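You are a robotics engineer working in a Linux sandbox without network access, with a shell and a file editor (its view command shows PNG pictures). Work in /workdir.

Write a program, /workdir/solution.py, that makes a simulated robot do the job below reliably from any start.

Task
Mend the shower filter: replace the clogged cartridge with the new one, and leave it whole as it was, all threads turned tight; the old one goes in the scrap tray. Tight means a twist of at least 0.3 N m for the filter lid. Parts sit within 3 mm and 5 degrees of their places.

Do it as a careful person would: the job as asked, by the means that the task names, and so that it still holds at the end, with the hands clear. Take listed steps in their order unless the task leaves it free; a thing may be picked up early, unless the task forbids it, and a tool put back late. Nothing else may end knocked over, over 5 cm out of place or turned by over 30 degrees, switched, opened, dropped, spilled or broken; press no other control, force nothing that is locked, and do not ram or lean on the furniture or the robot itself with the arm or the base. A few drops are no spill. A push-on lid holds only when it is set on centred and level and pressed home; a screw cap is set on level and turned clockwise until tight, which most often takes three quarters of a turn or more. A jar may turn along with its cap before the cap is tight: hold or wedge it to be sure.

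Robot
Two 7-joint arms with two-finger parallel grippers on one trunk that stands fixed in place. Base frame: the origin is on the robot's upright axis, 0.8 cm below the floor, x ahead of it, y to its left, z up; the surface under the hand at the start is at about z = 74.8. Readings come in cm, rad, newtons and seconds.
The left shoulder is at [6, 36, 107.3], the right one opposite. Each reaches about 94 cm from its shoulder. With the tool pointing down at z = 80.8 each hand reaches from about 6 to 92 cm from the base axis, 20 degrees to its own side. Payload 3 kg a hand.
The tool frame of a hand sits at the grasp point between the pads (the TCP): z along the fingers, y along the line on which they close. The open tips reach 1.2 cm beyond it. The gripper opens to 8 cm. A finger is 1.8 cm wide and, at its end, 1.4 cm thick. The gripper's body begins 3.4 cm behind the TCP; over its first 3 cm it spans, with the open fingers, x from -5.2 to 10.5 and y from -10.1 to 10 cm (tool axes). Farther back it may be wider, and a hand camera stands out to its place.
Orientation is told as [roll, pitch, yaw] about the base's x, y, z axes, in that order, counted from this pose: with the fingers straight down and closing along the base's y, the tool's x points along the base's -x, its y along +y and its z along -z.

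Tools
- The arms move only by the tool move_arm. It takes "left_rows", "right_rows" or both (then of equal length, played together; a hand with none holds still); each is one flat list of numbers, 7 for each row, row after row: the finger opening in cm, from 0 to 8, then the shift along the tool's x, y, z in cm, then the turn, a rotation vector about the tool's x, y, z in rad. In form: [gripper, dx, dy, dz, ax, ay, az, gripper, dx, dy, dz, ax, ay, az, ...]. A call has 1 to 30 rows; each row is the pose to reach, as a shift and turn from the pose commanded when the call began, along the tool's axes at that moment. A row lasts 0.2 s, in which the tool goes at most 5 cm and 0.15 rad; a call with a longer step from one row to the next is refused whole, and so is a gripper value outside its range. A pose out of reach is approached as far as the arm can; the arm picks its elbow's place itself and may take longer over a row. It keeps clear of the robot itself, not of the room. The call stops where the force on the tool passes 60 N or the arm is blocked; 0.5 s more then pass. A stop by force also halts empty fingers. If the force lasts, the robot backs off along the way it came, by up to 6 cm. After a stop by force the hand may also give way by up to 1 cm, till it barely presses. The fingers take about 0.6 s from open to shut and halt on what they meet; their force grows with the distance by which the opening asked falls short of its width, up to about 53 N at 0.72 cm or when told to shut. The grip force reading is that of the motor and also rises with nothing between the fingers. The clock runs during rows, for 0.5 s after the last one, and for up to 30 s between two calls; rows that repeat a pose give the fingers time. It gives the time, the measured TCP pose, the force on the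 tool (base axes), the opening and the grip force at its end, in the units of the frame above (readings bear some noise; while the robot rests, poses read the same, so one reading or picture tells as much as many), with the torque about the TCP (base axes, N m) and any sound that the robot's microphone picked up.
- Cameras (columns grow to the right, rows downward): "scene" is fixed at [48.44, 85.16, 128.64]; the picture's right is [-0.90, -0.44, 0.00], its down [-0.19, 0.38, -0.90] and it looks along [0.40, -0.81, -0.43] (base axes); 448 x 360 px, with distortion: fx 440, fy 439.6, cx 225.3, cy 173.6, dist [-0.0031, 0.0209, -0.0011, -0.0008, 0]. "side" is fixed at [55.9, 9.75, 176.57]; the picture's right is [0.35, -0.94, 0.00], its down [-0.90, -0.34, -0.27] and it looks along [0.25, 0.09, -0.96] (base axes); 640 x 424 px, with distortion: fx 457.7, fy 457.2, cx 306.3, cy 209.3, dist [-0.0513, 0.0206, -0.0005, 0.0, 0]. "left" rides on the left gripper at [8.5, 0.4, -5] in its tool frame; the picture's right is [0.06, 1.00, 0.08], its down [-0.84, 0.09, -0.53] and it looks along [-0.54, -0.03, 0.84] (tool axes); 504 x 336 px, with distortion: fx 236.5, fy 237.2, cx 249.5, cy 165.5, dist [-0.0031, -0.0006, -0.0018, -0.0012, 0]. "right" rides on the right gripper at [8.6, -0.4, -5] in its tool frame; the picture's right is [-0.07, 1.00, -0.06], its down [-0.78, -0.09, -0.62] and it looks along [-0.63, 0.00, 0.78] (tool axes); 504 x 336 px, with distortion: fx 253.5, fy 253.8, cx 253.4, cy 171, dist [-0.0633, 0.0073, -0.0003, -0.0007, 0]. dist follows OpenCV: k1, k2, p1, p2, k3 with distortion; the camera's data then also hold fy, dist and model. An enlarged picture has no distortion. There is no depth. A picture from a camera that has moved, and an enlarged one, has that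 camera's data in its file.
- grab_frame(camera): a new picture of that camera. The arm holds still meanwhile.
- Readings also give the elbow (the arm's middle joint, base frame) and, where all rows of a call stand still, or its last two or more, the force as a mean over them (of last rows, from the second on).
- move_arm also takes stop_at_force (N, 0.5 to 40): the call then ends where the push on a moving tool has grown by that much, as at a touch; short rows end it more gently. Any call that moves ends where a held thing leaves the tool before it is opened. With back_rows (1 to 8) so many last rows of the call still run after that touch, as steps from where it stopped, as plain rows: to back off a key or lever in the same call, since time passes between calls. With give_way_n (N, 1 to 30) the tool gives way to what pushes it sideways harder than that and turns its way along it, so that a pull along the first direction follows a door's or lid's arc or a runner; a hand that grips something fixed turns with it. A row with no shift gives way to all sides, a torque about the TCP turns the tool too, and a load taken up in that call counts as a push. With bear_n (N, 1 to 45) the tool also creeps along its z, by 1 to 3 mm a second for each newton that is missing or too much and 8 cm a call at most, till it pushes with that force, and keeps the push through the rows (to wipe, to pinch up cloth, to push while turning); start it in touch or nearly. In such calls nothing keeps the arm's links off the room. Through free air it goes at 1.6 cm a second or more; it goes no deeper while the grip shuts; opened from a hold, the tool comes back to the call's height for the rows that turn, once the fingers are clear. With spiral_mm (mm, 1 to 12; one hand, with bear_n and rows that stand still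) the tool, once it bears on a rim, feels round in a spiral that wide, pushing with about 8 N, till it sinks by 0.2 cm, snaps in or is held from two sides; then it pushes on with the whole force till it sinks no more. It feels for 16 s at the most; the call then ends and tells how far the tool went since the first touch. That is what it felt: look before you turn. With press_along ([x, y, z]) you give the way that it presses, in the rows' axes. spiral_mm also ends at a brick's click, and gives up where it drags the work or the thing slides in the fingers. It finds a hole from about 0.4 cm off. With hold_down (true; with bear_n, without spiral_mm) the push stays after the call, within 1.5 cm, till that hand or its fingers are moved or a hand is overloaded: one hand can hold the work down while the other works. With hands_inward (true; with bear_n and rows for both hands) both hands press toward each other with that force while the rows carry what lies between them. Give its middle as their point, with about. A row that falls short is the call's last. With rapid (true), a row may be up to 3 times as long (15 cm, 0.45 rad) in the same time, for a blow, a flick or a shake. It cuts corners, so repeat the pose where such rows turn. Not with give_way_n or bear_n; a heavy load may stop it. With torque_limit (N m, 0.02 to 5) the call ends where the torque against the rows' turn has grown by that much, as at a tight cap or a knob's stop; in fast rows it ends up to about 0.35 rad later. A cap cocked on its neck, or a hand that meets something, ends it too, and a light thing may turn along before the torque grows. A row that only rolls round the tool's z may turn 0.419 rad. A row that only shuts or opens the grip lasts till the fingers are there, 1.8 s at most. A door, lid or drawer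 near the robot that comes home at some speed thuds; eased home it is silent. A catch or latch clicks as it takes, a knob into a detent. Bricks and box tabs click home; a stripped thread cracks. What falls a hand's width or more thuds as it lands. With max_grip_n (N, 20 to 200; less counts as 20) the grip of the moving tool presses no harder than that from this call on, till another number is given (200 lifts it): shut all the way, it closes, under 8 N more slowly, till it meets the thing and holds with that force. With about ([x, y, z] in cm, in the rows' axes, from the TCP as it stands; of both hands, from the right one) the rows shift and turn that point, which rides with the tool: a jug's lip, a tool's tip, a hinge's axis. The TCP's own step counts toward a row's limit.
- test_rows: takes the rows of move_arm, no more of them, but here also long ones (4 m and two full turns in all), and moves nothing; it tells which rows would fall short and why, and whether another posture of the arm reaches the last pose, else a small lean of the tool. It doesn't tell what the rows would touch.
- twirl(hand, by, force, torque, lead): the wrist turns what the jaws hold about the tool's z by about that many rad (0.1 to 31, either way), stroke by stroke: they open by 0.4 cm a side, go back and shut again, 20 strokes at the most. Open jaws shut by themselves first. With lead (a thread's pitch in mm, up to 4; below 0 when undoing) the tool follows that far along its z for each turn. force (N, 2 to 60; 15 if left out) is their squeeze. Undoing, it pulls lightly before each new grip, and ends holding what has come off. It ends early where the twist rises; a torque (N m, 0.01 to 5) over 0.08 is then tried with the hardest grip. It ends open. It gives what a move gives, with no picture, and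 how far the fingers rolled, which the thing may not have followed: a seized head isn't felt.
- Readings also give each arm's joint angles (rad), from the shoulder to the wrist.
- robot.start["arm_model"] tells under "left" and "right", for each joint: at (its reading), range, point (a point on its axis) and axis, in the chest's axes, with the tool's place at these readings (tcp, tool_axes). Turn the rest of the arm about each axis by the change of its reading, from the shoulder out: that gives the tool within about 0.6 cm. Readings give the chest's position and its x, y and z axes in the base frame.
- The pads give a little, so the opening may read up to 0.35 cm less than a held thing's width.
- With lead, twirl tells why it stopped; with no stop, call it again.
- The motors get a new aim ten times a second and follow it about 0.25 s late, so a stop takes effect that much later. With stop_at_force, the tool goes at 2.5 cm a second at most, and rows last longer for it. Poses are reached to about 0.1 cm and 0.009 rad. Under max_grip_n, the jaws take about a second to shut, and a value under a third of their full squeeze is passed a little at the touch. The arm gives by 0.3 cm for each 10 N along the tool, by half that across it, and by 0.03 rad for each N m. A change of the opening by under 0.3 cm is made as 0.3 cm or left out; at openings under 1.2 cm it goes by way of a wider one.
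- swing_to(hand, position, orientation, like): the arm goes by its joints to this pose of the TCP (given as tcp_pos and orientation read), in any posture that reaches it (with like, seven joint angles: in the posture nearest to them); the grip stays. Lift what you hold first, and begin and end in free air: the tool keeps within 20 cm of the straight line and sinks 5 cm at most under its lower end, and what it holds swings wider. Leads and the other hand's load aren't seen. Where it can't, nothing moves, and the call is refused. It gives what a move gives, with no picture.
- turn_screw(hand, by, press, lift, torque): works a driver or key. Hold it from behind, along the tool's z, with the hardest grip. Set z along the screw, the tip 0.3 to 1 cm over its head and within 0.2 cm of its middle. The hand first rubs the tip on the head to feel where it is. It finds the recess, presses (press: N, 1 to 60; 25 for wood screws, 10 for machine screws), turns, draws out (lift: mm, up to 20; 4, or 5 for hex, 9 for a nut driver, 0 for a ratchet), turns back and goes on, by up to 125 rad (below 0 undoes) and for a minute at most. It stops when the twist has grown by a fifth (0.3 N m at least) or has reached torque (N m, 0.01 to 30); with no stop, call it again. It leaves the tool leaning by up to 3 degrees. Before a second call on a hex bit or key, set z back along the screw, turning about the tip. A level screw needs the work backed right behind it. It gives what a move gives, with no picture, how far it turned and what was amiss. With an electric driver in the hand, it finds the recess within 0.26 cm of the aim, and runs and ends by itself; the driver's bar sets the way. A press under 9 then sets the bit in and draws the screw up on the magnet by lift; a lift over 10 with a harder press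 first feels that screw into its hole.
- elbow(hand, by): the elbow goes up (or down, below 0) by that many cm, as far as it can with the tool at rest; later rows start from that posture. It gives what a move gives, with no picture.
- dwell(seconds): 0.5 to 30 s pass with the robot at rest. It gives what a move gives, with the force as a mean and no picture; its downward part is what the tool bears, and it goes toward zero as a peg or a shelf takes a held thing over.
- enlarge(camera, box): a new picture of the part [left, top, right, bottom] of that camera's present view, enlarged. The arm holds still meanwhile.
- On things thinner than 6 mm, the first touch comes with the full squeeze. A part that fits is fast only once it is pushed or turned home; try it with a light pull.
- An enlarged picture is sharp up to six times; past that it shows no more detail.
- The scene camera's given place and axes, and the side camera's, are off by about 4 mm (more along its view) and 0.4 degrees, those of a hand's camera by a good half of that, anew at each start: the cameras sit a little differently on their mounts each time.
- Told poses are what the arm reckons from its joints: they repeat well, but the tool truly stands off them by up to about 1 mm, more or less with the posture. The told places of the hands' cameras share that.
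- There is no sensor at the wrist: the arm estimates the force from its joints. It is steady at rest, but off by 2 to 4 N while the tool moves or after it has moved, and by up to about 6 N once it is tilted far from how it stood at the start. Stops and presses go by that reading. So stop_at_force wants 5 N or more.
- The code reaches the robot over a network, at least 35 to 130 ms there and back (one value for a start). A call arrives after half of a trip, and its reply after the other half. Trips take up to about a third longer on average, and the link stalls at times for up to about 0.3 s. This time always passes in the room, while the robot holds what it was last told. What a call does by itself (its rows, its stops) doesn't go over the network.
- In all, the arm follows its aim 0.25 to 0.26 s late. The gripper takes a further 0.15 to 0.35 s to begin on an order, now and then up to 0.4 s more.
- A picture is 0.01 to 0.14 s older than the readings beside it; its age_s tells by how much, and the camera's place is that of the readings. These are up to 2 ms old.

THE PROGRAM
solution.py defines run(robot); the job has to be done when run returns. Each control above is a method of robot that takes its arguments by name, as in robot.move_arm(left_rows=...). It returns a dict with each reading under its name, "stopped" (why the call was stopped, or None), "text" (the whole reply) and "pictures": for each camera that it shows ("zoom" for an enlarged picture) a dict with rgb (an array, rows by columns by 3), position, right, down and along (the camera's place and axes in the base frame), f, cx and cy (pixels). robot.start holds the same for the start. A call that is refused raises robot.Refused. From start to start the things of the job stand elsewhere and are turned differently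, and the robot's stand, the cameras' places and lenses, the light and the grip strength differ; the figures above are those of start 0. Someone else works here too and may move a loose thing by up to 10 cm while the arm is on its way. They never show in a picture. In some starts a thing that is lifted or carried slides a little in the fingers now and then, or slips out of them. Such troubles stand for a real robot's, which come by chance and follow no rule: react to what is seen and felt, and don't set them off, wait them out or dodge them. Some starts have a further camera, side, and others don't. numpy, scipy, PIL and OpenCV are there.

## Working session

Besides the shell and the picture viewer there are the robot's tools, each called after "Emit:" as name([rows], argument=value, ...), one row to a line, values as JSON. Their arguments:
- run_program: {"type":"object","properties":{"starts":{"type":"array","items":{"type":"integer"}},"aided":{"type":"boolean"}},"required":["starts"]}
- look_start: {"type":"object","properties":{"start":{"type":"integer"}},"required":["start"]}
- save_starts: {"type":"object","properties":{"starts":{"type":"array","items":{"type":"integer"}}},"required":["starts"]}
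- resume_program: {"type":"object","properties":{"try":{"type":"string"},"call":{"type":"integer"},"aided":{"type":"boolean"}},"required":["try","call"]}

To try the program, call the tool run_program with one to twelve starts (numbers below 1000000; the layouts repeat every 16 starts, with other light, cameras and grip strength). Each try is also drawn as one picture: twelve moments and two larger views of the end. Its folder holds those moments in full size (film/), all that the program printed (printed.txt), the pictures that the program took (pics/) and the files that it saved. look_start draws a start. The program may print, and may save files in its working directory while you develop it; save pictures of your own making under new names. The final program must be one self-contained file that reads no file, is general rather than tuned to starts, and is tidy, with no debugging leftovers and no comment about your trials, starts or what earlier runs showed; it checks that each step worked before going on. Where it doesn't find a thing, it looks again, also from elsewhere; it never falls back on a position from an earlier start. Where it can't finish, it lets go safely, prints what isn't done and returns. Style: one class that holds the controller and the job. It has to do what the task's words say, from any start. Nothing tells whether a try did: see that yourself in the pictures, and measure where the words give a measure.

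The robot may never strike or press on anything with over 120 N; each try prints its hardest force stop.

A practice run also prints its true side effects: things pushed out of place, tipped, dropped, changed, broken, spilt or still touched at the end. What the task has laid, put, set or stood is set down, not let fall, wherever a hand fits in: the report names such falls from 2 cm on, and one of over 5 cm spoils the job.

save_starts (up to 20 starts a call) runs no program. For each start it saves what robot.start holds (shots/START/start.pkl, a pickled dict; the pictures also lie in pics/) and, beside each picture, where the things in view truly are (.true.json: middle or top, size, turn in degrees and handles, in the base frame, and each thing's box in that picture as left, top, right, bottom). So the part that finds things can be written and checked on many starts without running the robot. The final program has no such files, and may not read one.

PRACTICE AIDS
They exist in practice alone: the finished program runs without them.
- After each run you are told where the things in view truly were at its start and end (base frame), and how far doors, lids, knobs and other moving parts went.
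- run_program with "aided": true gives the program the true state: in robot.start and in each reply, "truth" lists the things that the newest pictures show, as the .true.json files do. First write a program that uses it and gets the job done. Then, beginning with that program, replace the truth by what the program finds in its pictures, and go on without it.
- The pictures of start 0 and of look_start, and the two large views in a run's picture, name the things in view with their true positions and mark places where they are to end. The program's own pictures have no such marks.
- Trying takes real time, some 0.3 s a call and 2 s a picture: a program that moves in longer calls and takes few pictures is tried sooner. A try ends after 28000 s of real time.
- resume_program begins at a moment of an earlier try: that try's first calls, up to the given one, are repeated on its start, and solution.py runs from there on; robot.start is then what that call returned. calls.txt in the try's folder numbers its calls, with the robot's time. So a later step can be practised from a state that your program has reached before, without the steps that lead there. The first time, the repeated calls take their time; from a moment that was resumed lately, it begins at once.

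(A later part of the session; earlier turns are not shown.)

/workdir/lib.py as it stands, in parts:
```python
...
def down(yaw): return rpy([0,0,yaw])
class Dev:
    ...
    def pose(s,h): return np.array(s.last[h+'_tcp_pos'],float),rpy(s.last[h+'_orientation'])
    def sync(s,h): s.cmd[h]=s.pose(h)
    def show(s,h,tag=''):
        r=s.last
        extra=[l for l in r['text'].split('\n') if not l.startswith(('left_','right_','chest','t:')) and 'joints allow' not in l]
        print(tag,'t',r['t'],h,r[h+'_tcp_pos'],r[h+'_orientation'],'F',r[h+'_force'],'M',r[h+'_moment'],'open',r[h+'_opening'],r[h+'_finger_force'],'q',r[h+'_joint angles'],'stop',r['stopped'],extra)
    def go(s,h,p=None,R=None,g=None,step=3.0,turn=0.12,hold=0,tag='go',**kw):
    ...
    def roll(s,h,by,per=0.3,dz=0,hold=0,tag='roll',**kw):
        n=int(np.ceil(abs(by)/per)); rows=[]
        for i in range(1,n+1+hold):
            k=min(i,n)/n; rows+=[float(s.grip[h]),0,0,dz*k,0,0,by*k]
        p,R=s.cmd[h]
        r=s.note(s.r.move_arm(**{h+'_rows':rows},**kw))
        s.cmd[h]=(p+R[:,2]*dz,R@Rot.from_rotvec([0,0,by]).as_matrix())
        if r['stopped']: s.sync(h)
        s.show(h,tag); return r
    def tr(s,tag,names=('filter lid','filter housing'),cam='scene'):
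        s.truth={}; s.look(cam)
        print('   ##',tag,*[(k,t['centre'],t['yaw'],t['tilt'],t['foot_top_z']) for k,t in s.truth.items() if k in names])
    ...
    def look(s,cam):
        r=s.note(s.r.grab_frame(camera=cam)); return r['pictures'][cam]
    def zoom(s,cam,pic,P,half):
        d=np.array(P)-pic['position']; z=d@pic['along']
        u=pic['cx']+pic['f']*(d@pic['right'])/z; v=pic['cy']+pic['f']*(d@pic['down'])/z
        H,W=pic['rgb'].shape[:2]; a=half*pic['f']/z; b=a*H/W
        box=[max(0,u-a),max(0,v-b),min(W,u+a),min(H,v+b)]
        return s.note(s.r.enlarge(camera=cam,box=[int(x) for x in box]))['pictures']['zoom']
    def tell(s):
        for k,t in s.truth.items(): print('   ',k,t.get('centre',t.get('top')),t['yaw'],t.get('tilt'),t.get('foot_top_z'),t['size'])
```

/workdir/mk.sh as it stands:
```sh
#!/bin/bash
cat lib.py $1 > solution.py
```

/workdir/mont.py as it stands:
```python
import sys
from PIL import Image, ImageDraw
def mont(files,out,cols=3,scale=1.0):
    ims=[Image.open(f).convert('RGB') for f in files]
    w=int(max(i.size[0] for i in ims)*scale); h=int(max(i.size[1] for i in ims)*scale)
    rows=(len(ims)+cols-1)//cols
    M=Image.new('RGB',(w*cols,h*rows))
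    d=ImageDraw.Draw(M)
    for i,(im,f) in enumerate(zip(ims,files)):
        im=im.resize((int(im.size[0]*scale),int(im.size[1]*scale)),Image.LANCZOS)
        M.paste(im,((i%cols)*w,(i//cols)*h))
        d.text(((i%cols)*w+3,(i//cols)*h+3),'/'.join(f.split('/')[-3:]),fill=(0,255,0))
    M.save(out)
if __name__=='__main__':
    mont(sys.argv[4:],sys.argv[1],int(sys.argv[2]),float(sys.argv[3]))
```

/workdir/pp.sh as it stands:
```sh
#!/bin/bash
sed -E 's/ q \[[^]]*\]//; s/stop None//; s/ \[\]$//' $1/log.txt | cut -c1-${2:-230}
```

```bash
cd /workdir && ./pp.sh runs/005_start12 | head -52
```

```text
go t 3.2 left [79.65, 14.16, 92.67] [0.002, 0.002, 0.0] F [0.0, -0.4, -0.7] M [0.15, 0.01, 0.14] open 8.02 0.1 
go t 6.5 left [79.66, 14.17, 85.91] [0.002, 0.0, 0.0] F [0.5, -0.3, -0.9] M [0.22, 0.01, 0.2] open 8.02 0.1 
go t 8.4 left [79.66, 14.19, 85.9] [-0.002, 0.0, 0.0] F [0.4, -0.1, -0.9] M [0.2, -0.02, 0.22] open 6.0 40.0 
go t 9.3 left [79.62, 14.19, 86.92] [0.0, 0.0, 0.0] F [0.1, -0.5, -5.0] M [0.12, -0.07, -0.03] open 6.0 40.1 
go t 11.9 left [66.92, 0.04, 86.93] [0.0, 0.0, 0.0] F [0.1, -0.1, -4.6] M [0.14, -0.15, -0.04] open 6.0 40.0 
go t 15.4 left [67.0, -0.01, 84.68] [0.0, 0.0, 0.0] F [-0.1, 0.1, -3.9] M [-0.07, -0.09, 0.23] open 6.0 40.4 stop stopped in row 15 (left hand): the force on the tool changed by as much as was asked; the commanded pose now lies on
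   ## set down ('filter lid', [67.0, 0.0, 84.6], -74.0, 0, [81.7, 87.5]) ('filter housing', [67.0, 0.0, 78.9], -74.0, 0, [74.8, 82.9])
go t 17.1 left [67.0, -0.02, 84.68] [0.0, 0.0, 0.0] F [-0.1, 0.0, -1.3] M [-0.07, -0.08, 0.23] open 8.02 0.0 
go t 20.5 left [66.99, -0.02, 84.72] [0.0, 0.005, -1.571] F [-0.4, -0.9, -0.6] M [0.25, -0.06, 0.15] open 8.02 0.0 
go t 22.4 left [67.01, -0.0, 84.71] [-0.002, 0.003, -1.571] F [0.1, -1.0, -0.5] M [0.13, -0.08, 0.1] open 6.0 39.8 
go t 24.0 left [67.01, -0.0, 84.72] [-0.002, 0.003, -1.571] F [-0.4, -0.9, -0.5] M [0.13, -0.12, 0.1] open 8.02 0.2 
roll t 25.8 left [66.96, -0.0, 84.68] [-0.002, 0.002, 2.508] F [0.6, -1.5, -0.9] M [0.18, -0.02, 0.0] open 8.02 0.1 
go t 27.7 left [66.97, 0.03, 84.67] [-0.002, 0.0, 2.512] F [0.1, -0.9, -0.7] M [0.17, -0.05, 0.09] open 6.04 40.1 
go t 29.5 left [67.13, -0.16, 84.65] [-0.007, 0.01, 2.513] F [-6.0, 2.4, 35.4] M [0.36, 0.26, 0.14] open 6.04 40.2 
roll t 32.0 left [67.44, -0.2, 84.59] [0.011, -0.003, -1.381] F [-0.2, 1.7, 34.7] M [0.34, 0.11, -0.17] open 6.04 40.0 
   ## stroke ('filter lid', [67.5, -0.2, 84.6], 63.0, 0, [81.7, 87.5]) ('filter housing', [67.5, -0.2, 78.9], 63.0, 0, [74.8, 82.9])
roll t 34.7 left [67.62, -0.18, 84.54] [-0.012, -0.01, 1.019] F [1.4, 2.5, 33.6] M [0.44, 0.14, -0.12] open 6.0 39.7 
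   ## stroke ('filter lid', [67.6, -0.2, 84.6], -160.0, 0, [81.6, 87.5]) ('filter housing', [67.6, -0.2, 78.8], -160.0, 0, [74.8, 82.9])
go t 37.2 left [67.63, -0.22, 84.57] [-0.011, -0.01, 1.021] F [-0.1, -0.5, -1.3] M [0.02, -0.18, 0.01] open 8.02 0.0 
go t 38.0 left [67.4, -0.16, 84.04] [-0.005, 0.004, 1.026] F [2.9, -3.6, 27.7] M [0.5, -0.08, 0.16] open 8.02 0.1 
roll t 41.0 left [67.18, -0.1, 83.99] [0.0, 0.009, 2.51] F [-2.8, 3.2, 32.9] M [-0.04, -0.3, 0.01] open 8.02 0.1 
go t 42.9 left [67.22, -0.09, 84.0] [-0.002, 0.01, 2.512] F [-1.0, 4.5, 31.8] M [0.02, -0.3, 0.04] open 6.0 40.1 
go t 44.7 left [67.17, -0.06, 84.0] [-0.002, 0.01, 2.51] F [4.1, 0.6, 15.1] M [-0.08, -0.52, 0.01] open 6.0 39.5 
roll t 47.3 left [67.14, 0.08, 84.02] [-0.003, 0.005, -1.373] F [-0.3, 0.4, 16.0] M [0.5, -0.12, -0.1] open 6.0 40.2 
   ## stroke ('filter lid', [67.1, 0.5, 84.6], -24.0, 0, [81.7, 87.5]) ('filter housing', [67.1, 0.5, 78.9], -24.0, 0, [74.8, 82.9])
roll t 50.0 left [67.14, 0.06, 84.02] [-0.004, 0.007, 1.023] F [2.8, -0.7, 14.7] M [0.17, -0.23, 0.09] open 6.0 39.9 
   ## stroke ('filter lid', [66.9, -0.4, 84.6], 114.0, 0, [81.7, 87.5]) ('filter housing', [66.9, -0.4, 78.9], 114.0, 0, [74.8, 82.9])
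go t 52.3 left [67.12, 0.07, 84.03] [-0.002, 0.005, 1.026] F [0.4, -0.4, -0.2] M [0.06, -0.1, 0.19] open 8.02 0.0 
go t 53.1 left [67.03, 0.14, 84.03] [0.012, 0.009, 1.035] F [3.3, 0.3, 14.7] M [0.04, 0.05, -0.06] open 8.02 0.0 
roll t 56.1 left [66.96, 0.12, 84.03] [0.011, -0.011, 2.512] F [-0.9, 1.5, 16.5] M [-0.03, -0.14, -0.19] open 8.02 0.1 
go t 58.0 left [66.88, 0.03, 84.04] [0.007, -0.007, 2.512] F [0.9, -0.4, 15.6] M [-0.01, -0.03, 0.16] open 6.0 39.9 
go t 59.8 left [66.88, 0.04, 84.04] [0.009, -0.007, 2.512] F [-0.1, -1.0, 15.8] M [-0.02, -0.03, 0.18] open 6.0 40.2 
roll t 62.4 left [66.96, -0.08, 84.04] [0.004, -0.007, -1.377] F [1.4, -3.6, 12.6] M [-0.11, -0.66, 0.03] open 6.0 40.3 
   ## stroke ('filter lid', [67.0, -0.1, 84.6], -118.0, 0, [81.7, 87.5]) ('filter housing', [67.0, -0.1, 78.9], -118.0, 0, [74.8, 82.9])
roll t 65.1 left [67.02, 0.13, 84.04] [0.005, 0.002, 1.026] F [1.8, -1.2, 15.5] M [0.51, -0.32, 0.01] open 6.0 40.6 
   ## stroke ('filter lid', [67.1, 0.1, 84.6], 19.0, 0, [81.7, 87.5]) ('filter housing', [67.1, 0.1, 78.9], 19.0, 0, [74.8, 82.9])
go t 67.2 left [67.0, 0.12, 84.04] [0.009, 0.0, 1.026] F [-0.3, -0.6, -0.8] M [0.1, 0.01, 0.13] open 8.02 0.1 
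go t 68.1 left [67.06, 0.1, 84.03] [0.005, -0.002, 1.035] F [-1.4, 0.7, 16.7] M [0.15, -0.2, 0.02] open 8.02 0.0 
roll t 71.1 left [66.95, -0.14, 84.02] [0.0, -0.007, 2.51] F [0.5, -2.1, 16.6] M [0.23, 0.04, -0.03] open 8.02 0.2 
go t 73.0 left [67.06, -0.03, 84.01] [-0.004, -0.005, 2.517] F [1.1, 0.4, 17.0] M [0.21, -0.25, 0.29] open 6.04 40.2 
go t 74.8 left [67.07, -0.02, 84.01] [-0.002, -0.007, 2.516] F [0.1, -0.6, 15.4] M [0.18, -0.26, 0.32] open 6.04 40.0 
roll t 77.4 left [67.04, -0.02, 84.01] [-0.003, -0.004, -1.374] F [0.6, -0.3, 13.7] M [-0.31, -0.07, 0.09] open 6.04 39.4 
   ## stroke ('filter lid', [67.1, -0.2, 84.6], 156.0, 0, [81.7, 87.5]) ('filter housing', [67.1, -0.2, 78.9], 156.0, 0, [74.8, 82.9])
roll t 80.2 left [67.13, -0.05, 84.03] [-0.002, -0.005, 1.023] F [0.7, -1.2, 15.3] M [0.02, -0.18, -0.12] open 6.04 39.9 
   ## stroke ('filter lid', [67.2, 0.0, 84.6], -67.0, 0, [81.7, 87.5]) ('filter housing', [67.2, 0.0, 78.9], -67.0, 0, [74.8, 82.9])
go t 82.3 left [66.83, 0.18, 88.03] [0.018, -0.002, 1.03] F [0.1, -1.2, -4.7] M [0.05, -0.03, -0.01] open 6.04 40.0 
   ## lifted ('filter lid', [66.9, 0.2, 88.6], -66.0, 1, [85.6, 91.5]) ('filter housing', [66.8, 0.3, 82.8], -66.0, 1, [78.7, 87.0])
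go t 84.9 left [65.72, 14.15, 87.99] [0.004, 0.005, 0.0] F [0.0, -0.3, -4.1] M [0.06, -0.15, 0.12] open 6.04 39.9 
go t 86.1 left [65.85, 14.25, 84.05] [0.002, 0.005, 0.002] F [-0.5, -0.5, -1.1] M [0.24, -0.02, 0.19] open 6.04 39.4 stop stopped in row 3 (left hand): the force on the tool passed its limit at 70 N (the readings are from after th
go t 87.2 left [65.88, 14.25, 84.06] [0.002, 0.005, 0.002] F [0.3, -0.3, -2.8] M [0.15, -0.11, 0.16] open 6.04 40.4 stop stopped in row 3 (left hand): the force on the tool changed by as much as was asked; the commanded pose now l
go t 88.6 left [65.88, 14.25, 84.06] [0.002, 0.005, 0.002] F [0.1, -0.3, -0.1] M [0.14, -0.11, 0.16] open 8.02 0.1  ['stops so far: 1, the hardest at 70 N']
go t 90.0 left [65.99, 13.97, 93.94] [0.003, 0.007, 0.002] F [0.2, 0.3, -0.9] M [0.0, 0.06, 0.09] open 8.02 0.2  ['stops so far: 1, the hardest at 70 N']
```

```bash
cd /workdir && sed -i "s/        if r\['stopped'\]: s.sync(h)/        if r['stopped'] or 'bear_n' in kw: s.sync(h)/" lib.py && cat > e4.py <<'EOF'
def run(robot):
    d=Dev(robot); P=robot.start['pictures']
    lid=d.truth['filter lid']; c=np.array(lid['centre']); top=lid['foot_top_z'][1]
    base=d.truth['new cartridge']['foot_top_z'][0]
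    h='left'; o='right'; s=-1; W=np.array([67,0.])
    g=top-2.7
    Rh=Rot.from_euler('x',-s*np.pi/2).as_matrix()@down(-s*np.pi/2)
    zh=base-1.2+11.5+1.6
    d.go(o,[67,s*28,102],down(0))
    d.go(o,[67,s*20,100],Rh)
    d.go(o,[67,s*12,zh],Rh)
    d.go(h,[c[0],c[1],top+4],down(0))
    d.go(h,[c[0],c[1],g],step=1.5,stop_at_force=10)
    d.go(h,g=0,hold=1)
    d.go(h,[c[0],c[1],g+1],step=1)
    d.go(h,[*W,g+1],step=2)
    d.go(h,[*W,g-1.2+11.5],step=2)
    d.look(o)
    d.go(o,[67,s*0.3,zh],Rh,step=1.5,stop_at_force=8)
    d.look('scene')
    d.go(o,g=0,hold=1)
    d.show(h)
    d.zoom('scene',P['scene'],[*W,zh+4],20)
    d.tr('held')
    for k in range(8):
        d.roll(h,-0.1,0.03,hold=2); d.show(o,'   holder')
        if k%2: d.tr('undo')
    d.go(o,g=8,hold=1)
    d.go(o,[67,s*20,zh],Rh)
    d.go(o,[67,s*25,100],Rh)
    d.go(h,[*W,g-0.4],step=2)
    d.go(h,[*W,g-2.0],step=0.2,stop_at_force=6)
    d.tr('set down')
    z=d.pose(h)[0][2]
    d.go(h,g=8,hold=2)
    d.go(h,[*W,z],down(-1.0))
    d.roll(h,2.7,0.4)
    for k in range(3):
        d.go(h,g=0,hold=1)
        d.go(h,hold=3,bear_n=15)
        for j in range(4):
            d.roll(h,-1.2,0.2,bear_n=15)
            d.tr('stroke')
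        z=d.pose(h)[0][2]
        if k==2: break
        d.go(h,g=8,hold=2); d.sync(h)
        d.go(h,[*W,z],down(1.1))
        d.roll(h,4.8,0.4)
    d.go(h,[*W,z+5],step=1)
    d.tr('lifted')
    d.zoom('scene',P['scene'],[*W,z-2],14)
EOF
./mk.sh e4.py
```

```text
(no output)
```

Emit:
run_program(starts=[12], aided=true)

```text
start 12: the program ran to its end; ended at 106 s after 75 calls; force stops 0; side effects: filter housing was pushed out of place; filter lid is still touched; picture: runs/006_start12/film.png
truly, at the start (base frame, cm): new cartridge middle [77.1, 31.0, 80.8], turned 141.0 degrees; filter lid middle [79.7, 14.2, 85.8], turned -74.0 degrees; scrap tray top [83.2, -5.8, 76.4], turned 100.0 degrees; filter housing middle [79.7, 14.2, 80.1], turned -74.0 degrees
truly, at the end (base frame, cm): new cartridge middle [77.1, 31.0, 80.8], turned 141.0 degrees; filter lid middle [66.5, -0.6, 89.0], turned 123.0 degrees; scrap tray top [83.2, -5.8, 76.4], turned 100.0 degrees; filter housing middle [66.6, -0.6, 82.8], turned -97.0 degrees; scrap tray middle [83.2, -5.8, 77.5], turned 100.0 degrees; shower filter kit board middle [82.0, 11.6, 75.5], turned -85.0 degrees; dowel cap middle [64.0, 6.6, 50.0], turned -85.0 degrees; pail handle middle [66.7, -13.3, 50.4], turned -85.0 degrees; dowel cap middle [63.4, 13.4, 50.0], turned -85.0 degrees; sauna pail kit board middle [74.4, 10.9, 49.2], turned -85.0 degrees
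```

```bash
cd /workdir && R=$(ls -d runs/*/ | tail -1); head -3 $R/log.txt; ./pp.sh $R 190 | tail -n +8 | sed 's/filter //g'; ls $R/pics/*.png | head -12 | xargs -n1 basename | tr '\n' ' '
```

```text
go t 2.0 right [66.97, -28.04, 102.0] [0.004, 0.001, -0.003] F [-2.0, -2.1, 0.7] M [0.24, -0.05, 0.11] open 8.02 0.0 q [0.148, 0.248, -0.021, 1.878, 0.01, 1.018, 0.126] stop None []
go t 6.2 right [66.97, -20.1, 100.1] [2.698, -1.571, -1.128] F [1.6, -2.0, -2.1] M [0.52, 0.27, 0.13] open 8.02 0.0 q [-0.323, 0.571, 0.276, 1.864, 1.408, 1.52, -2.405] stop None []
go t 7.8 right [67.05, -12.01, 88.0] [2.971, -1.569, -1.4] F [1.8, -2.0, -2.0] M [0.6, 0.2, 0.26] open 8.02 0.1 q [-0.204, 0.841, 0.312, 1.758, 1.454, 1.374, -2.564] stop None []
go t 19.8 left [67.02, 0.03, 86.99] [0.004, 0.0, 0.0] F [-0.4, 0.1, -3.9] M [0.02, -0.26, 0.1] open 6.0 39.8 
go t 21.4 left [66.97, 0.03, 96.19] [0.004, 0.002, 0.0] F [1.0, -0.3, -3.3] M [0.12, -0.06, 0.12] open 6.0 40.7 
go t 26.8 right [67.06, -0.31, 88.0] [2.349, -1.569, -0.778] F [0.6, -1.6, -0.1] M [0.39, 0.23, 0.03] open 8.02 0.0 
go t 28.7 right [67.05, -0.28, 87.99] [2.086, -1.569, -0.515] F [2.7, 0.4, -1.2] M [0.51, 0.28, 0.29] open 5.66 39.8 
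 t 28.7 left [66.96, 0.01, 96.2] [0.002, 0.002, 0.0] F [-0.7, -0.4, -3.4] M [0.0, -0.08, 0.05] open 6.0 39.8 
   ## held ('lid', [67.0, 0.0, 96.0], -74.0, 0, [93.1, 98.9]) ('housing', [67.0, 0.0, 90.3], -74.0, 0, [86.3, 94.4])
roll t 30.7 left [66.95, -0.01, 96.22] [0.003, 0.002, 0.087] F [-0.7, -0.4, -4.4] M [0.27, -0.09, -0.35] open 6.0 40.2 
   holder t 30.7 right [67.04, -0.29, 88.01] [2.113, -1.567, -0.531] F [-0.2, -0.8, 2.4] M [0.13, 0.2, 0.35] open 5.66 39.9 
roll t 32.5 left [66.93, -0.02, 96.23] [0.003, 0.002, 0.202] F [-1.3, 0.6, -3.8] M [0.09, -0.22, -0.23] open 6.0 40.1 
   holder t 32.5 right [67.02, -0.3, 88.01] [2.308, -1.567, -0.728] F [-0.3, -1.0, 1.4] M [0.18, 0.28, 0.29] open 5.66 39.9 
   ## undo ('lid', [66.9, 0.0, 96.1], -62.0, 0, [93.2, 99.0]) ('housing', [66.9, 0.0, 90.3], -73.0, 0, [86.3, 94.4])
roll t 34.4 left [66.93, 0.0, 96.23] [0.003, 0.0, 0.297] F [-1.3, -0.2, -4.7] M [-0.08, -0.14, -0.13] open 6.0 40.8 
   holder t 34.4 right [67.02, -0.29, 88.01] [2.323, -1.569, -0.747] F [-1.4, 0.3, 1.5] M [0.22, 0.21, 0.06] open 5.66 39.7 
roll t 36.2 left [66.94, 0.0, 96.24] [0.003, 0.0, 0.399] F [-0.1, -0.6, -3.9] M [0.11, 0.03, -0.16] open 6.0 39.6 
   holder t 36.2 right [67.03, -0.29, 88.01] [2.16, -1.569, -0.586] F [-1.3, 0.3, 1.2] M [0.21, 0.22, -0.04] open 5.66 39.5 
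   ## undo ('lid', [67.0, 0.0, 96.1], -51.0, 0, [93.2, 99.0]) ('housing', [66.9, 0.0, 90.3], -73.0, 0, [86.3, 94.4])
roll t 38.1 left [66.94, -0.01, 96.24] [0.003, 0.0, 0.496] F [0.0, -0.5, -3.9] M [0.27, -0.08, -0.1] open 6.0 40.1 
   holder t 38.1 right [67.03, -0.3, 88.01] [2.368, -1.569, -0.797] F [-1.5, 0.1, 1.2] M [0.19, 0.14, -0.09] open 5.66 40.2 
roll t 39.9 left [66.97, 0.01, 96.24] [0.006, 0.002, 0.6] F [-2.0, -0.2, -4.4] M [0.1, -0.09, 0.02] open 6.0 39.8 
   holder t 39.9 right [67.04, -0.29, 88.01] [2.077, -1.567, -0.506] F [1.2, -1.4, 1.1] M [0.31, 0.27, 0.04] open 5.66 40.0 
   ## undo ('lid', [67.0, 0.0, 96.1], -39.0, 0, [93.2, 99.0]) ('housing', [67.0, 0.0, 90.3], -74.0, 0, [86.3, 94.4])
roll t 41.7 left [66.93, 0.02, 96.25] [0.0, 0.0, 0.7] F [0.2, -1.0, -5.5] M [0.46, 0.02, 0.01] open 6.0 40.4 
   holder t 41.7 right [67.04, -0.31, 88.01] [-2.932, -1.571, -1.78] F [-0.1, -0.8, 2.6] M [-0.19, -0.06, 0.0] open 5.66 39.8 
roll t 43.5 left [66.95, 0.05, 96.25] [0.0, 0.002, 0.803] F [-0.8, 1.4, -5.2] M [-0.2, -0.13, -0.04] open 6.0 40.1 
   holder t 43.5 right [67.04, -0.31, 88.01] [1.695, -1.571, -0.124] F [1.0, -3.5, -0.4] M [0.85, 0.11, 0.12] open 5.66 39.0 
   ## undo ('lid', [67.0, 0.0, 96.1], -28.0, 0, [93.2, 99.0]) ('housing', [66.9, 0.0, 90.3], -74.0, 0, [86.3, 94.4])
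go t 45.0 right [67.05, -0.32, 88.0] [2.213, -1.571, -0.644] F [0.7, -2.2, 1.0] M [0.3, 0.23, 0.02] open 7.98 0.0 
go t 47.0 right [67.02, -20.02, 88.04] [-2.696, -1.571, -2.016] F [1.2, -1.2, 2.0] M [0.09, 0.07, 0.16] open 7.98 0.0 
go t 48.6 right [66.98, -25.02, 100.07] [0.26, -1.571, 1.309] F [2.2, -2.4, -0.2] M [0.28, 0.18, 0.13] open 7.98 0.1 
go t 50.4 left [66.96, 0.0, 85.57] [0.002, 0.0, 0.801] F [0.8, -0.5, -3.9] M [0.26, 0.1, 0.14] open 6.0 39.9 
go t 52.4 left [66.96, -0.0, 84.78] [0.003, 0.0, 0.801] F [0.5, -0.6, -3.0] M [0.21, -0.15, 0.19] open 6.0 40.2 stop stopped in row 7 (left hand): the force on the tool changed by as much as
   ## set down ('lid', [67.0, 0.0, 84.6], -28.0, 0, [81.7, 87.5]) ('housing', [67.0, 0.0, 78.9], -74.0, 0, [74.8, 82.9])
go t 54.0 left [66.96, -0.0, 84.78] [0.003, 0.0, 0.801] F [0.7, -0.6, -0.8] M [0.21, -0.15, 0.19] open 8.02 0.1 
go t 57.8 left [67.03, -0.05, 84.77] [0.0, 0.002, -1.007] F [0.4, -1.3, -1.5] M [0.12, 0.02, 0.0] open 8.02 0.1 
roll t 59.8 left [67.01, 0.02, 84.79] [0.0, 0.005, 2.576] F [-0.2, -0.8, -0.9] M [0.16, -0.09, 0.13] open 8.02 0.2 
go t 61.9 left [66.99, -0.03, 84.8] [0.0, 0.003, 2.582] F [0.1, -0.3, -0.6] M [0.04, -0.26, 0.01] open 6.0 39.9 
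go t 63.3 left [67.11, -0.1, 84.8] [-0.002, 0.005, 2.583] F [-2.7, 1.5, 15.0] M [0.13, -0.01, 0.14] open 6.0 39.4 
roll t 65.1 left [67.19, -0.06, 84.84] [0.002, 0.007, -2.501] F [-0.9, -0.7, 15.4] M [0.42, 0.01, 0.02] open 6.0 40.6 
   ## stroke ('lid', [67.2, -0.1, 84.7], 41.0, 0, [81.8, 87.6]) ('housing', [67.2, -0.1, 78.9], -71.0, 0, [74.8, 82.9])
roll t 67.0 left [67.16, -0.08, 84.91] [0.002, 0.002, -1.304] F [-1.1, 1.4, 13.9] M [0.22, 0.25, -0.01] open 6.0 40.3 
   ## stroke ('lid', [67.2, -0.1, 84.7], 110.0, 0, [81.8, 87.6]) ('housing', [67.2, -0.1, 78.9], -71.0, 0, [74.8, 82.9])
roll t 68.9 left [67.16, -0.11, 84.96] [-0.002, -0.005, -0.103] F [-1.7, -0.3, 15.1] M [0.11, 0.29, 0.15] open 6.0 39.4 
   ## stroke ('lid', [67.2, -0.1, 84.8], 178.0, 0, [81.9, 87.7]) ('housing', [67.2, -0.1, 78.9], -70.0, 0, [74.8, 82.9])
roll t 70.8 left [67.27, -0.1, 85.01] [-0.003, -0.005, 1.096] F [-1.6, 0.3, 14.4] M [0.39, -0.04, 0.05] open 6.0 40.3 
   ## stroke ('lid', [67.3, -0.1, 84.8], -113.0, 0, [81.9, 87.7]) ('housing', [67.3, -0.1, 78.9], -68.0, 0, [74.8, 82.9])
go t 72.7 left [67.27, -0.09, 85.03] [-0.001, -0.005, 1.096] F [-1.0, -0.4, -2.6] M [0.08, -0.23, 0.08] open 8.02 0.0 
go t 73.4 left [66.83, 0.07, 84.33] [-0.004, 0.003, 1.105] F [1.9, -0.8, 4.9] M [0.4, -0.08, 0.22] open 8.02 0.1 
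roll t 76.4 left [66.81, 0.09, 84.21] [0.003, 0.002, 2.58] F [-0.7, -0.1, 4.5] M [0.0, -0.19, 0.13] open 8.02 0.2 
go t 78.3 left [66.83, 0.08, 84.21] [0.005, 0.009, 2.585] F [-0.1, -0.9, 4.8] M [-0.16, -0.15, 0.18] open 5.93 39.4 
go t 79.7 left [66.85, 0.06, 84.21] [0.003, 0.007, 2.585] F [-3.4, 2.2, 16.4] M [-0.09, 0.01, 0.17] open 5.93 39.8 
roll t 81.5 left [67.04, -0.14, 84.3] [0.014, 0.009, -2.498] F [2.9, -2.4, 15.3] M [0.33, -0.2, 0.07] open 5.93 39.9 
   ## stroke ('lid', [67.6, 0.2, 84.8], -120.0, 0, [81.9, 87.8]) ('housing', [67.6, 0.2, 78.9], -61.0, 0, [74.8, 82.9])
roll t 83.4 left [67.16, -0.05, 84.37] [0.016, -0.003, -1.299] F [5.4, -1.8, 15.4] M [0.35, -0.08, 0.01] open 5.93 39.8 
   ## stroke ('lid', [67.0, 0.6, 84.9], -51.0, 1, [82.0, 87.9]) ('housing', [67.1, 0.5, 78.9], -59.0, 1, [74.8, 83.0])
roll t 85.3 left [67.09, 0.22, 84.42] [0.004, -0.002, -0.1] F [3.7, 3.6, 15.8] M [0.56, 0.08, 0.11] open 5.93 39.7 
   ## stroke ('lid', [66.5, 0.3, 85.0], 18.0, 1, [82.0, 87.9]) ('housing', [66.5, 0.2, 78.9], -62.0, 0, [74.8, 82.9])
roll t 87.2 left [66.9, 0.13, 84.47] [0.005, 0.005, 1.1] F [-1.7, 4.5, 15.7] M [0.43, 0.16, 0.0] open 5.93 40.7 
   ## stroke ('lid', [66.6, -0.5, 85.0], 87.0, 0, [82.1, 87.9]) ('housing', [66.6, -0.5, 78.9], -57.0, 0, [74.8, 82.9])
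go t 89.1 left [66.88, 0.14, 84.48] [0.005, 0.005, 1.098] F [-0.3, 0.4, -0.2] M [0.06, -0.19, 0.18] open 8.02 0.0 
go t 89.8 left [67.06, -0.05, 84.52] [-0.019, 0.003, 1.107] F [-1.9, 3.0, 13.5] M [-0.16, -0.03, 0.1] open 8.02 0.1 
roll t 93.0 left [66.99, -0.09, 84.27] [-0.003, 0.018, 2.586] F [-1.6, 0.0, 11.3] M [0.18, -0.25, 0.2] open 8.02 0.1 
go t 94.5 left [67.06, -0.05, 84.3] [-0.002, 0.012, 2.588] F [-1.3, 1.4, 11.5] M [0.02, -0.27, 0.07] open 6.0 39.8 
go t 95.8 left [67.07, -0.06, 84.3] [-0.002, 0.012, 2.588] F [-2.6, 1.8, 15.3] M [0.05, -0.22, 0.06] open 6.0 39.6 
roll t 97.6 left [67.21, -0.27, 84.38] [0.014, 0.014, -2.498] F [3.2, -2.8, 15.1] M [0.32, -0.26, -0.06] open 6.0 39.9 
   ## stroke ('lid', [67.7, 0.1, 84.9], -83.0, 1, [82.0, 87.9]) ('housing', [67.8, 0.0, 78.9], -97.0, 1, [74.8, 83.0])
roll t 99.7 left [67.36, -0.1, 84.45] [0.016, -0.002, -1.299] F [4.2, -0.1, 16.2] M [0.46, -0.28, 0.04] open 6.0 40.3 
   ## stroke ('lid', [67.2, 0.5, 85.0], -14.0, 1, [82.0, 88.0]) ('housing', [67.3, 0.4, 78.9], -90.0, 1, [74.8, 83.0])
roll t 101.6 left [67.3, 0.09, 84.53] [0.0, -0.009, -0.098] F [3.7, 2.2, 15.7] M [0.4, 0.0, -0.09] open 6.0 40.0 
   ## stroke ('lid', [66.7, 0.1, 85.1], 55.0, 1, [82.1, 88.0]) ('housing', [66.8, 0.1, 78.9], -93.0, 1, [74.8, 83.0])
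roll t 103.4 left [67.08, 0.02, 84.55] [-0.002, 0.002, 1.103] F [-2.6, 3.8, 15.2] M [0.16, 0.26, -0.12] open 6.0 39.4 
   ## stroke ('lid', [66.9, -0.5, 85.1], 123.0, 1, [82.2, 88.0]) ('housing', [66.9, -0.5, 78.9], -97.0, 0, [74.8, 82.9])
go t 105.3 left [66.8, -0.03, 88.5] [-0.005, 0.002, 1.103] F [-0.8, -0.2, -5.5] M [0.09, -0.33, 0.04] open 6.0 40.4 
   ## lifted ('lid', [66.5, -0.6, 89.0], 123.0, 1, [86.1, 92.0]) ('housing', [66.6, -0.6, 82.8], -97.0, 1, [78.8, 86.9])
000_left.png 000_right.png 000_scene.png 000_side.png 013_right.png 016_scene.png 018_zoom.png 019_scene.png 022_scene.png 025_scene.png 028_scene.png 031_scene.png 
```

```bash
cd /workdir && cat runs/006_start12/calls.txt | sed -n 30,42p | tr '\n' ';'; cat > e5.py <<'EOF'
def run(robot):
    d=Dev(robot); P=robot.start['pictures']
    h='left'; W=np.array([67,0.]); z=84.8
    d.go(h,hold=1); d.sync(h)
    d.go(h,[*W,z],down(1.1))
    for k in range(6):
        d.roll(h,4.8,0.4)
        d.go(h,g=0,hold=1)
        p=d.cmd[h][0]
        d.go(h,p-[0,0,0.5])
        for j in range(2):
            d.roll(h,-2.4,0.25,dz=-0.115)
            d.tr('stroke')
        p=d.cmd[h][0]
        d.go(h,p+[0,0,1.0],hold=2)
        d.tr('pull')
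        up=d.truth['filter housing']['foot_top_z'][0]>74.95
        if not up: break
        d.go(h,p+[0,0,0.5]); z=d.cmd[h][0][2]
        d.go(h,g=8,hold=1)
    d.go(h,[*W,z+5],step=1)
    d.tr('lifted')
    d.zoom('scene',P['scene'],[*W,z-2],14)
    d.go(h,[66,14,z+5],down(0))
    d.go(h,[66,14,z-5.5],stop_at_force=8)
    d.go(h,[66,14,z-10],step=0.3,stop_at_force=6)
    d.go(h,g=8,hold=2)
    d.go(h,[66,14,z+10])
    d.go(h,[*W,z+6])
    p=d.look('left'); d.zoom('left',p,[*W,z-2],6)
    d.zoom('scene',P['scene'],[*W,z-4],10)
    d.tell()
EOF
sed -i "s/P=robot.start\['pictures'\]/P={'scene':d.look('scene')}/" e5.py; ./mk.sh e5.py
```

```text
30 48.6 s move_arm;31 50.4 s move_arm;32 52.4 s move_arm;33 52.5 s grab_frame;34 54.0 s move_arm;35 57.8 s move_arm;36 59.8 s move_arm;37 61.9 s move_arm;38 63.3 s move_arm;39 65.1 s move_arm;40 65.2 s grab_frame;41 67.0 s move_arm;42 67.1 s grab_frame;
```

Emit:
resume_program(try="006_start12", call=34, aided=true)

```text
start 12: the program ran to its end; ended at 129 s after 57 calls; force stops 0; side effects: filter housing was pushed out of place; filter lid is still touched; picture: runs/007_start12/film.png
truly, at the start (base frame, cm): new cartridge middle [77.1, 31.0, 80.8], turned 141.0 degrees; filter lid middle [79.7, 14.2, 85.8], turned -74.0 degrees; scrap tray top [83.2, -5.8, 76.4], turned 100.0 degrees; filter housing middle [79.7, 14.2, 80.1], turned -74.0 degrees
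truly, at the end (base frame, cm): new cartridge middle [77.1, 31.0, 80.8], turned 141.0 degrees; filter lid middle [66.9, -1.0, 91.2], turned -70.0 degrees; clogged cartridge middle [67.1, 0.1, 80.4], turned -37.0 degrees; scrap tray top [83.2, -5.8, 76.4], turned 100.0 degrees; filter housing middle [67.1, 0.1, 78.9], turned -37.0 degrees; scrap tray middle [83.2, -5.8, 77.5], turned 100.0 degrees; shower filter kit board middle [82.0, 11.6, 75.5], turned -85.0 degrees; dowel cap middle [64.0, 6.6, 50.0], turned -85.0 degrees; pail handle middle [66.7, -13.3, 50.4], turned -85.0 degrees; dowel cap middle [63.4, 13.4, 50.0], turned -85.0 degrees
```

```bash
cd /workdir && R=$(ls -d runs/*/ | tail -1); ./pp.sh $R 150 | sed 's/filter //g' | grep -v "open 8.0"; python3 mont.py v/a.png 2 1.4 $(ls $R/pics/*.png | tail -4)
```

```text
go t 61.2 left [66.97, -0.01, 84.78] [-0.002, 0.003, 2.583] F [0.0, -0.3, -0.2] M [0.21, -0.09, 0.17] open 6.0 40.0 
go t 62.0 left [66.99, -0.03, 84.78] [-0.004, 0.002, 2.585] F [-2.7, 1.5, 9.0] M [0.3, 0.03, 0.18] open 6.0 39.8 
roll t 64.6 left [67.15, 0.02, 84.92] [0.004, 0.002, -1.305] F [0.4, -0.3, 6.3] M [0.15, -0.01, -0.04] open 6.0 40.3 
   ## stroke ('lid', [67.2, 0.0, 84.7], 109.0, 0, [81.8, 87.6]) ('housing', [67.2, 0.0, 78.9], -67.0, 0, [74.8, 82.9])
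roll t 67.2 left [67.12, 0.03, 85.0] [0.0, 0.0, 1.096] F [-1.4, 1.8, 7.5] M [0.21, 0.03, 0.14] open 6.0 39.8 
   ## stroke ('lid', [67.2, 0.0, 84.8], -113.0, 0, [81.9, 87.7]) ('housing', [67.2, 0.0, 78.9], -62.0, 0, [74.8, 82.9])
go t 68.5 left [67.0, 0.02, 85.43] [0.0, -0.002, 1.096] F [0.3, 0.2, -4.0] M [0.07, -0.11, -0.04] open 6.0 40.0 
   ## pull ('lid', [67.0, 0.0, 85.2], -113.0, 0, [82.3, 88.1]) ('housing', [67.0, 0.0, 79.3], -62.0, 0, [75.2, 83.3])
go t 69.4 left [67.01, 0.0, 85.03] [0.0, 0.0, 1.096] F [-0.5, 0.2, -0.3] M [0.05, -0.21, 0.18] open 6.0 39.9 
go t 75.7 left [67.03, 0.02, 85.06] [0.004, 0.002, 2.581] F [-1.7, -0.1, -1.9] M [-0.01, -0.27, 0.02] open 6.04 40.2 
go t 76.5 left [67.04, -0.01, 85.06] [0.002, 0.0, 2.581] F [-4.4, 1.7, 7.3] M [0.07, -0.15, 0.03] open 6.04 40.6 
roll t 79.1 left [67.17, 0.0, 85.19] [0.005, 0.0, -1.302] F [0.8, -0.1, 6.5] M [0.26, -0.21, -0.15] open 6.04 40.4 
   ## stroke ('lid', [67.2, 0.0, 85.0], 24.0, 0, [82.1, 87.8]) ('housing', [67.2, 0.0, 78.9], -57.0, 0, [74.8, 82.9])
roll t 82.0 left [67.17, 0.04, 85.31] [0.003, -0.002, 1.098] F [-0.3, 0.4, 6.4] M [0.46, -0.05, 0.05] open 6.04 40.2 
   ## stroke ('lid', [67.2, 0.0, 85.1], 162.0, 0, [82.2, 88.0]) ('housing', [67.2, 0.0, 78.9], -53.0, 0, [74.8, 82.9])
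go t 83.3 left [66.95, -0.02, 85.74] [-0.001, -0.002, 1.098] F [-0.3, -0.3, -4.5] M [0.21, -0.2, -0.07] open 6.04 39.8 
   ## pull ('lid', [67.0, 0.0, 85.5], 162.0, 0, [82.6, 88.4]) ('housing', [67.0, 0.0, 79.3], -53.0, 0, [75.2, 83.3])
go t 84.2 left [66.95, -0.02, 85.33] [0.0, -0.002, 1.098] F [-0.3, 0.7, -0.9] M [-0.19, -0.09, 0.26] open 6.04 40.3 
go t 90.4 left [67.04, 0.03, 85.26] [-0.002, 0.003, 2.58] F [0.2, -0.3, -0.7] M [0.04, -0.14, 0.13] open 6.04 39.9 
go t 91.2 left [67.06, 0.01, 85.26] [-0.004, 0.001, 2.58] F [-2.7, 1.4, 8.8] M [0.13, -0.02, 0.13] open 6.04 40.0 
roll t 93.8 left [67.14, 0.01, 85.41] [0.003, 0.0, -1.3] F [1.3, -0.6, 7.2] M [0.01, -0.19, 0.12] open 6.04 40.2 
   ## stroke ('lid', [67.2, 0.0, 85.2], -60.0, 0, [82.3, 88.1]) ('housing', [67.2, 0.0, 78.9], -48.0, 0, [74.8, 82.9])
roll t 96.4 left [67.11, -0.04, 85.5] [0.0, 0.002, 1.098] F [-0.6, 1.5, 8.2] M [0.1, -0.1, 0.13] open 6.04 39.9 
   ## stroke ('lid', [67.1, -0.1, 85.3], 77.0, 0, [82.4, 88.2]) ('housing', [67.1, -0.1, 78.9], -42.0, 0, [74.8, 82.9])
go t 97.8 left [66.99, 0.01, 85.91] [0.002, 0.0, 1.098] F [-0.5, 0.9, -4.8] M [-0.17, -0.26, -0.12] open 6.04 40.3 
   ## pull ('lid', [67.0, 0.0, 85.7], 77.0, 0, [82.8, 88.6]) ('housing', [67.0, 0.0, 79.3], -42.0, 0, [75.2, 83.3])
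go t 98.7 left [66.98, -0.01, 85.51] [0.0, 0.0, 1.098] F [-0.7, 1.8, -1.7] M [-0.16, 0.01, 0.12] open 6.04 39.9 
go t 105.0 left [67.01, 0.0, 85.58] [-0.002, 0.003, 2.583] F [-0.9, -0.6, 0.7] M [0.12, -0.21, 0.15] open 5.97 39.8 
go t 105.8 left [67.03, -0.03, 85.57] [-0.004, 0.0, 2.585] F [-2.3, -0.1, 8.0] M [0.2, -0.01, 0.19] open 5.97 40.1 
roll t 108.4 left [67.14, 0.06, 85.64] [-0.004, 0.0, -1.299] F [-1.5, 1.0, 8.8] M [0.12, -0.09, 0.18] open 5.97 39.9 
   ## stroke ('lid', [67.2, 0.0, 85.4], -145.0, 0, [82.5, 88.2]) ('housing', [67.2, 0.0, 78.9], -37.0, 0, [74.8, 82.9])
roll t 111.0 left [67.1, 0.08, 85.65] [-0.007, -0.002, 1.096] F [0.5, 1.9, 5.4] M [-0.05, -0.25, 0.0] open 5.97 39.5 
   ## stroke ('lid', [67.1, 0.1, 85.4], -8.0, 0, [82.5, 88.3]) ('housing', [67.2, 0.0, 78.9], -37.0, 0, [74.8, 82.9])
go t 112.3 left [66.99, 0.05, 86.29] [-0.005, 0.002, 1.094] F [-0.5, 0.8, -2.5] M [0.0, -0.26, 0.07] open 5.97 40.1 
   ## pull ('lid', [67.0, 0.0, 86.0], -8.0, 0, [83.1, 88.9]) ('housing', [67.1, 0.1, 78.9], -37.0, 0, [74.8, 82.9])
go t 114.0 left [66.98, 0.05, 90.52] [-0.005, 0.0, 1.094] F [-0.5, 0.1, -2.6] M [0.05, -0.16, -0.29] open 5.97 39.9 
   ## lifted ('lid', [67.0, 0.0, 90.2], -8.0, 0, [87.3, 93.2]) ('housing', [67.1, 0.1, 78.9], -37.0, 0, [74.8, 82.9])
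go t 116.8 left [66.01, 14.0, 90.48] [-0.002, -0.002, 0.002] F [-0.3, 0.3, -1.9] M [0.12, -0.26, 0.08] open 5.97 39.8 
go t 121.6 left [65.98, 14.03, 79.98] [-0.002, -0.004, 0.004] F [0.0, 0.0, -1.7] M [-0.02, -0.02, 0.18] open 5.97 39.9 
go t 124.0 left [66.09, 14.0, 78.01] [-0.002, -0.004, 0.004] F [-0.7, -0.4, -1.0] M [0.12, -0.19, 0.25] open 5.97 39.4 stop stopped in row 9 (left han
go t 125.6 left [66.09, 14.01, 78.01] [-0.002, -0.004, 0.004] F [-0.1, -0.4, -1.2] M [0.13, -0.21, 0.26] open 7.94 0.0 
go t 127.4 left [65.89, 14.01, 95.4] [-0.002, -0.002, 0.004] F [-0.6, 0.8, -4.6] M [-0.18, -0.16, 0.02] open 7.94 0.0 
go t 129.1 left [66.94, 0.02, 91.47] [0.002, -0.002, 0.003] F [-1.1, 0.4, -1.6] M [0.09, -0.23, 0.11] open 7.94 0.0 
    new cartridge [77.1, 31.0, 80.8] 141.0 0 [76.1, 85.6] [4.4, 4.4, 9.5]
    lid [66.9, -1.0, 91.2] -70.0 1 [88.2, 94.1] [6.0, 6.0, 5.8]
    clogged cartridge [67.1, 0.1, 80.4] -37.0 0 [75.7, 85.2] [4.4, 4.4, 9.5]
    scrap tray_top [83.2, -5.8, 76.4] 100.0 None None [11.9, 8.5]
    housing [67.1, 0.1, 78.9] -37.0 0 [74.8, 82.9] [5.8, 5.8, 8.0]
    scrap tray [83.2, -5.8, 77.5] 100.0 0 [76.1, 78.8] [12.8, 9.5, 2.8]
    shower kit board [82.0, 11.6, 75.5] -85.0 0 [74.8, 76.1] [52.4, 12.1, 1.2]
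    dowel cap [63.4, 13.4, 50.0] -85.0 0 [49.0, 51.0] [2.2, 2.2, 2.0]
    pail handle [66.7, -13.3, 50.4] -85.0 0 [49.8, 51.0] [18.4, 2.4, 1.2]
    sauna pail kit board [74.4, 10.9, 49.2] -85.0 0 [47.8, 50.6] [70.6, 31.4, 2.7]
```

View /workdir/v/a.png

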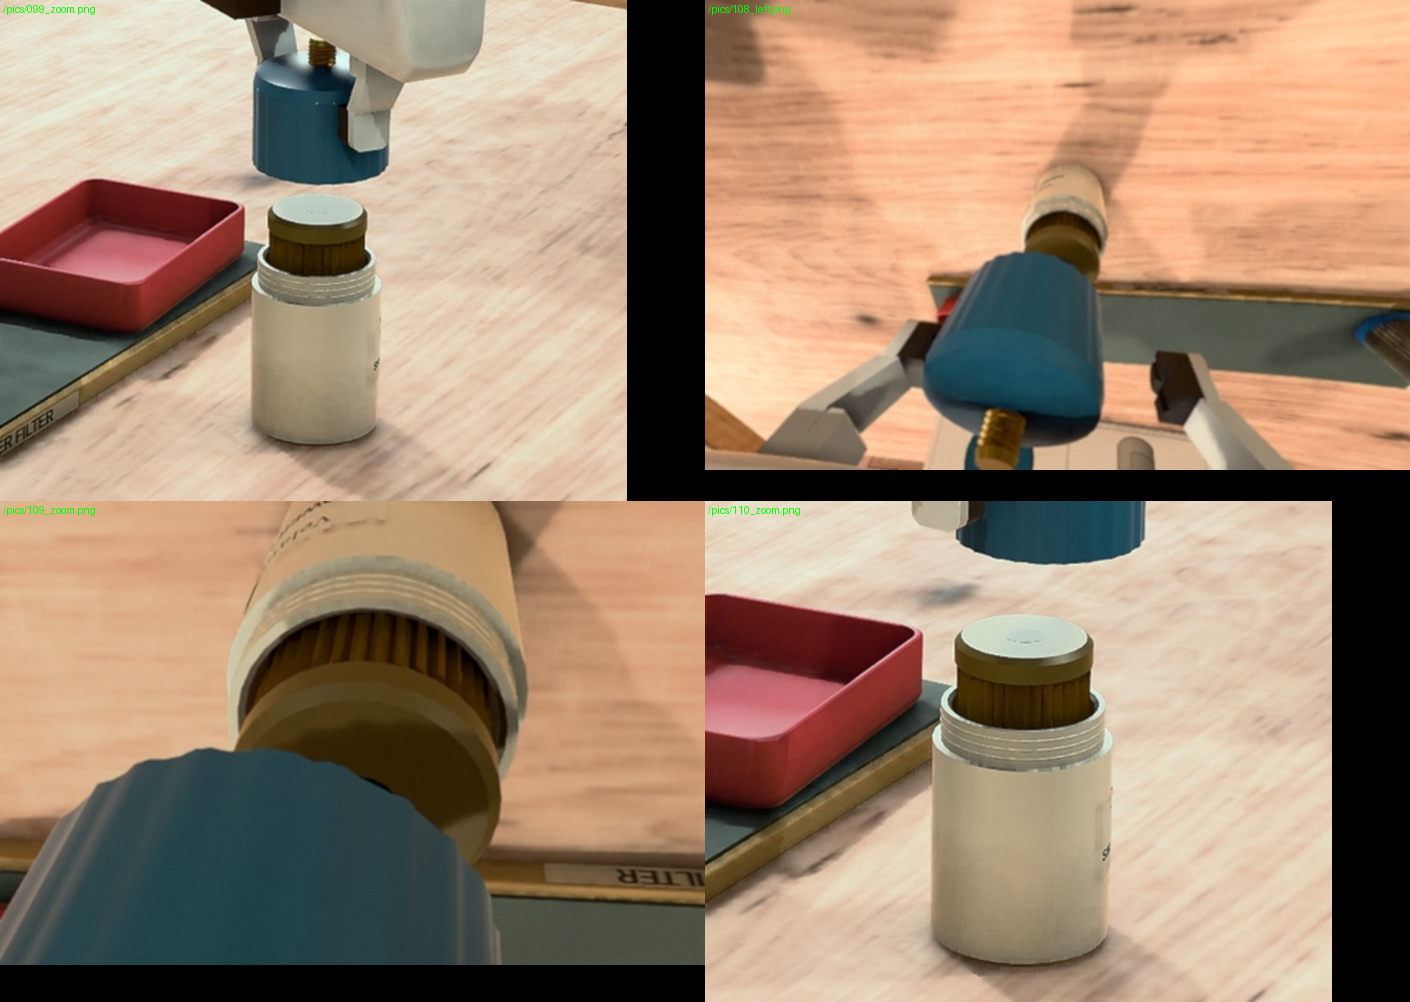

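```bash
cd /workdir && R=runs/007_start12; ls $R/film; ./pp.sh $R 400 | tail -17 | head -8; python3 mont.py v/a.png 3 1.0 $(ls $R/film/*.png | tail -3)
```

```text
00_0s.png
01_20s.png
02_38s.png
03_54s.png
04_65s.png
05_69s.png
06_79s.png
07_88s.png
08_97s.png
09_108s.png
10_114s.png
11_129s.png
   ## lifted ('filter lid', [67.0, 0.0, 90.2], -8.0, 0, [87.3, 93.2]) ('filter housing', [67.1, 0.1, 78.9], -37.0, 0, [74.8, 82.9])
go t 116.8 left [66.01, 14.0, 90.48] [-0.002, -0.002, 0.002] F [-0.3, 0.3, -1.9] M [0.12, -0.26, 0.08] open 5.97 39.8 
go t 121.6 left [65.98, 14.03, 79.98] [-0.002, -0.004, 0.004] F [0.0, 0.0, -1.7] M [-0.02, -0.02, 0.18] open 5.97 39.9 
go t 124.0 left [66.09, 14.0, 78.01] [-0.002, -0.004, 0.004] F [-0.7, -0.4, -1.0] M [0.12, -0.19, 0.25] open 5.97 39.4 stop stopped in row 9 (left hand): the force on the tool changed by as much as was asked; the commanded pose now lies on the row's line, as far along as the tool got ["stopped in row 9 (left hand): the force on the tool changed by as much as was asked; the commanded pose now lies 
go t 125.6 left [66.09, 14.01, 78.01] [-0.002, -0.004, 0.004] F [-0.1, -0.4, -1.2] M [0.13, -0.21, 0.26] open 7.94 0.0 
go t 127.4 left [65.89, 14.01, 95.4] [-0.002, -0.002, 0.004] F [-0.6, 0.8, -4.6] M [-0.18, -0.16, 0.02] open 7.94 0.0 
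go t 129.1 left [66.94, 0.02, 91.47] [0.002, -0.002, 0.003] F [-1.1, 0.4, -1.6] M [0.09, -0.23, 0.11] open 7.94 0.0 
    new cartridge [77.1, 31.0, 80.8] 141.0 0 [76.1, 85.6] [4.4, 4.4, 9.5]
```

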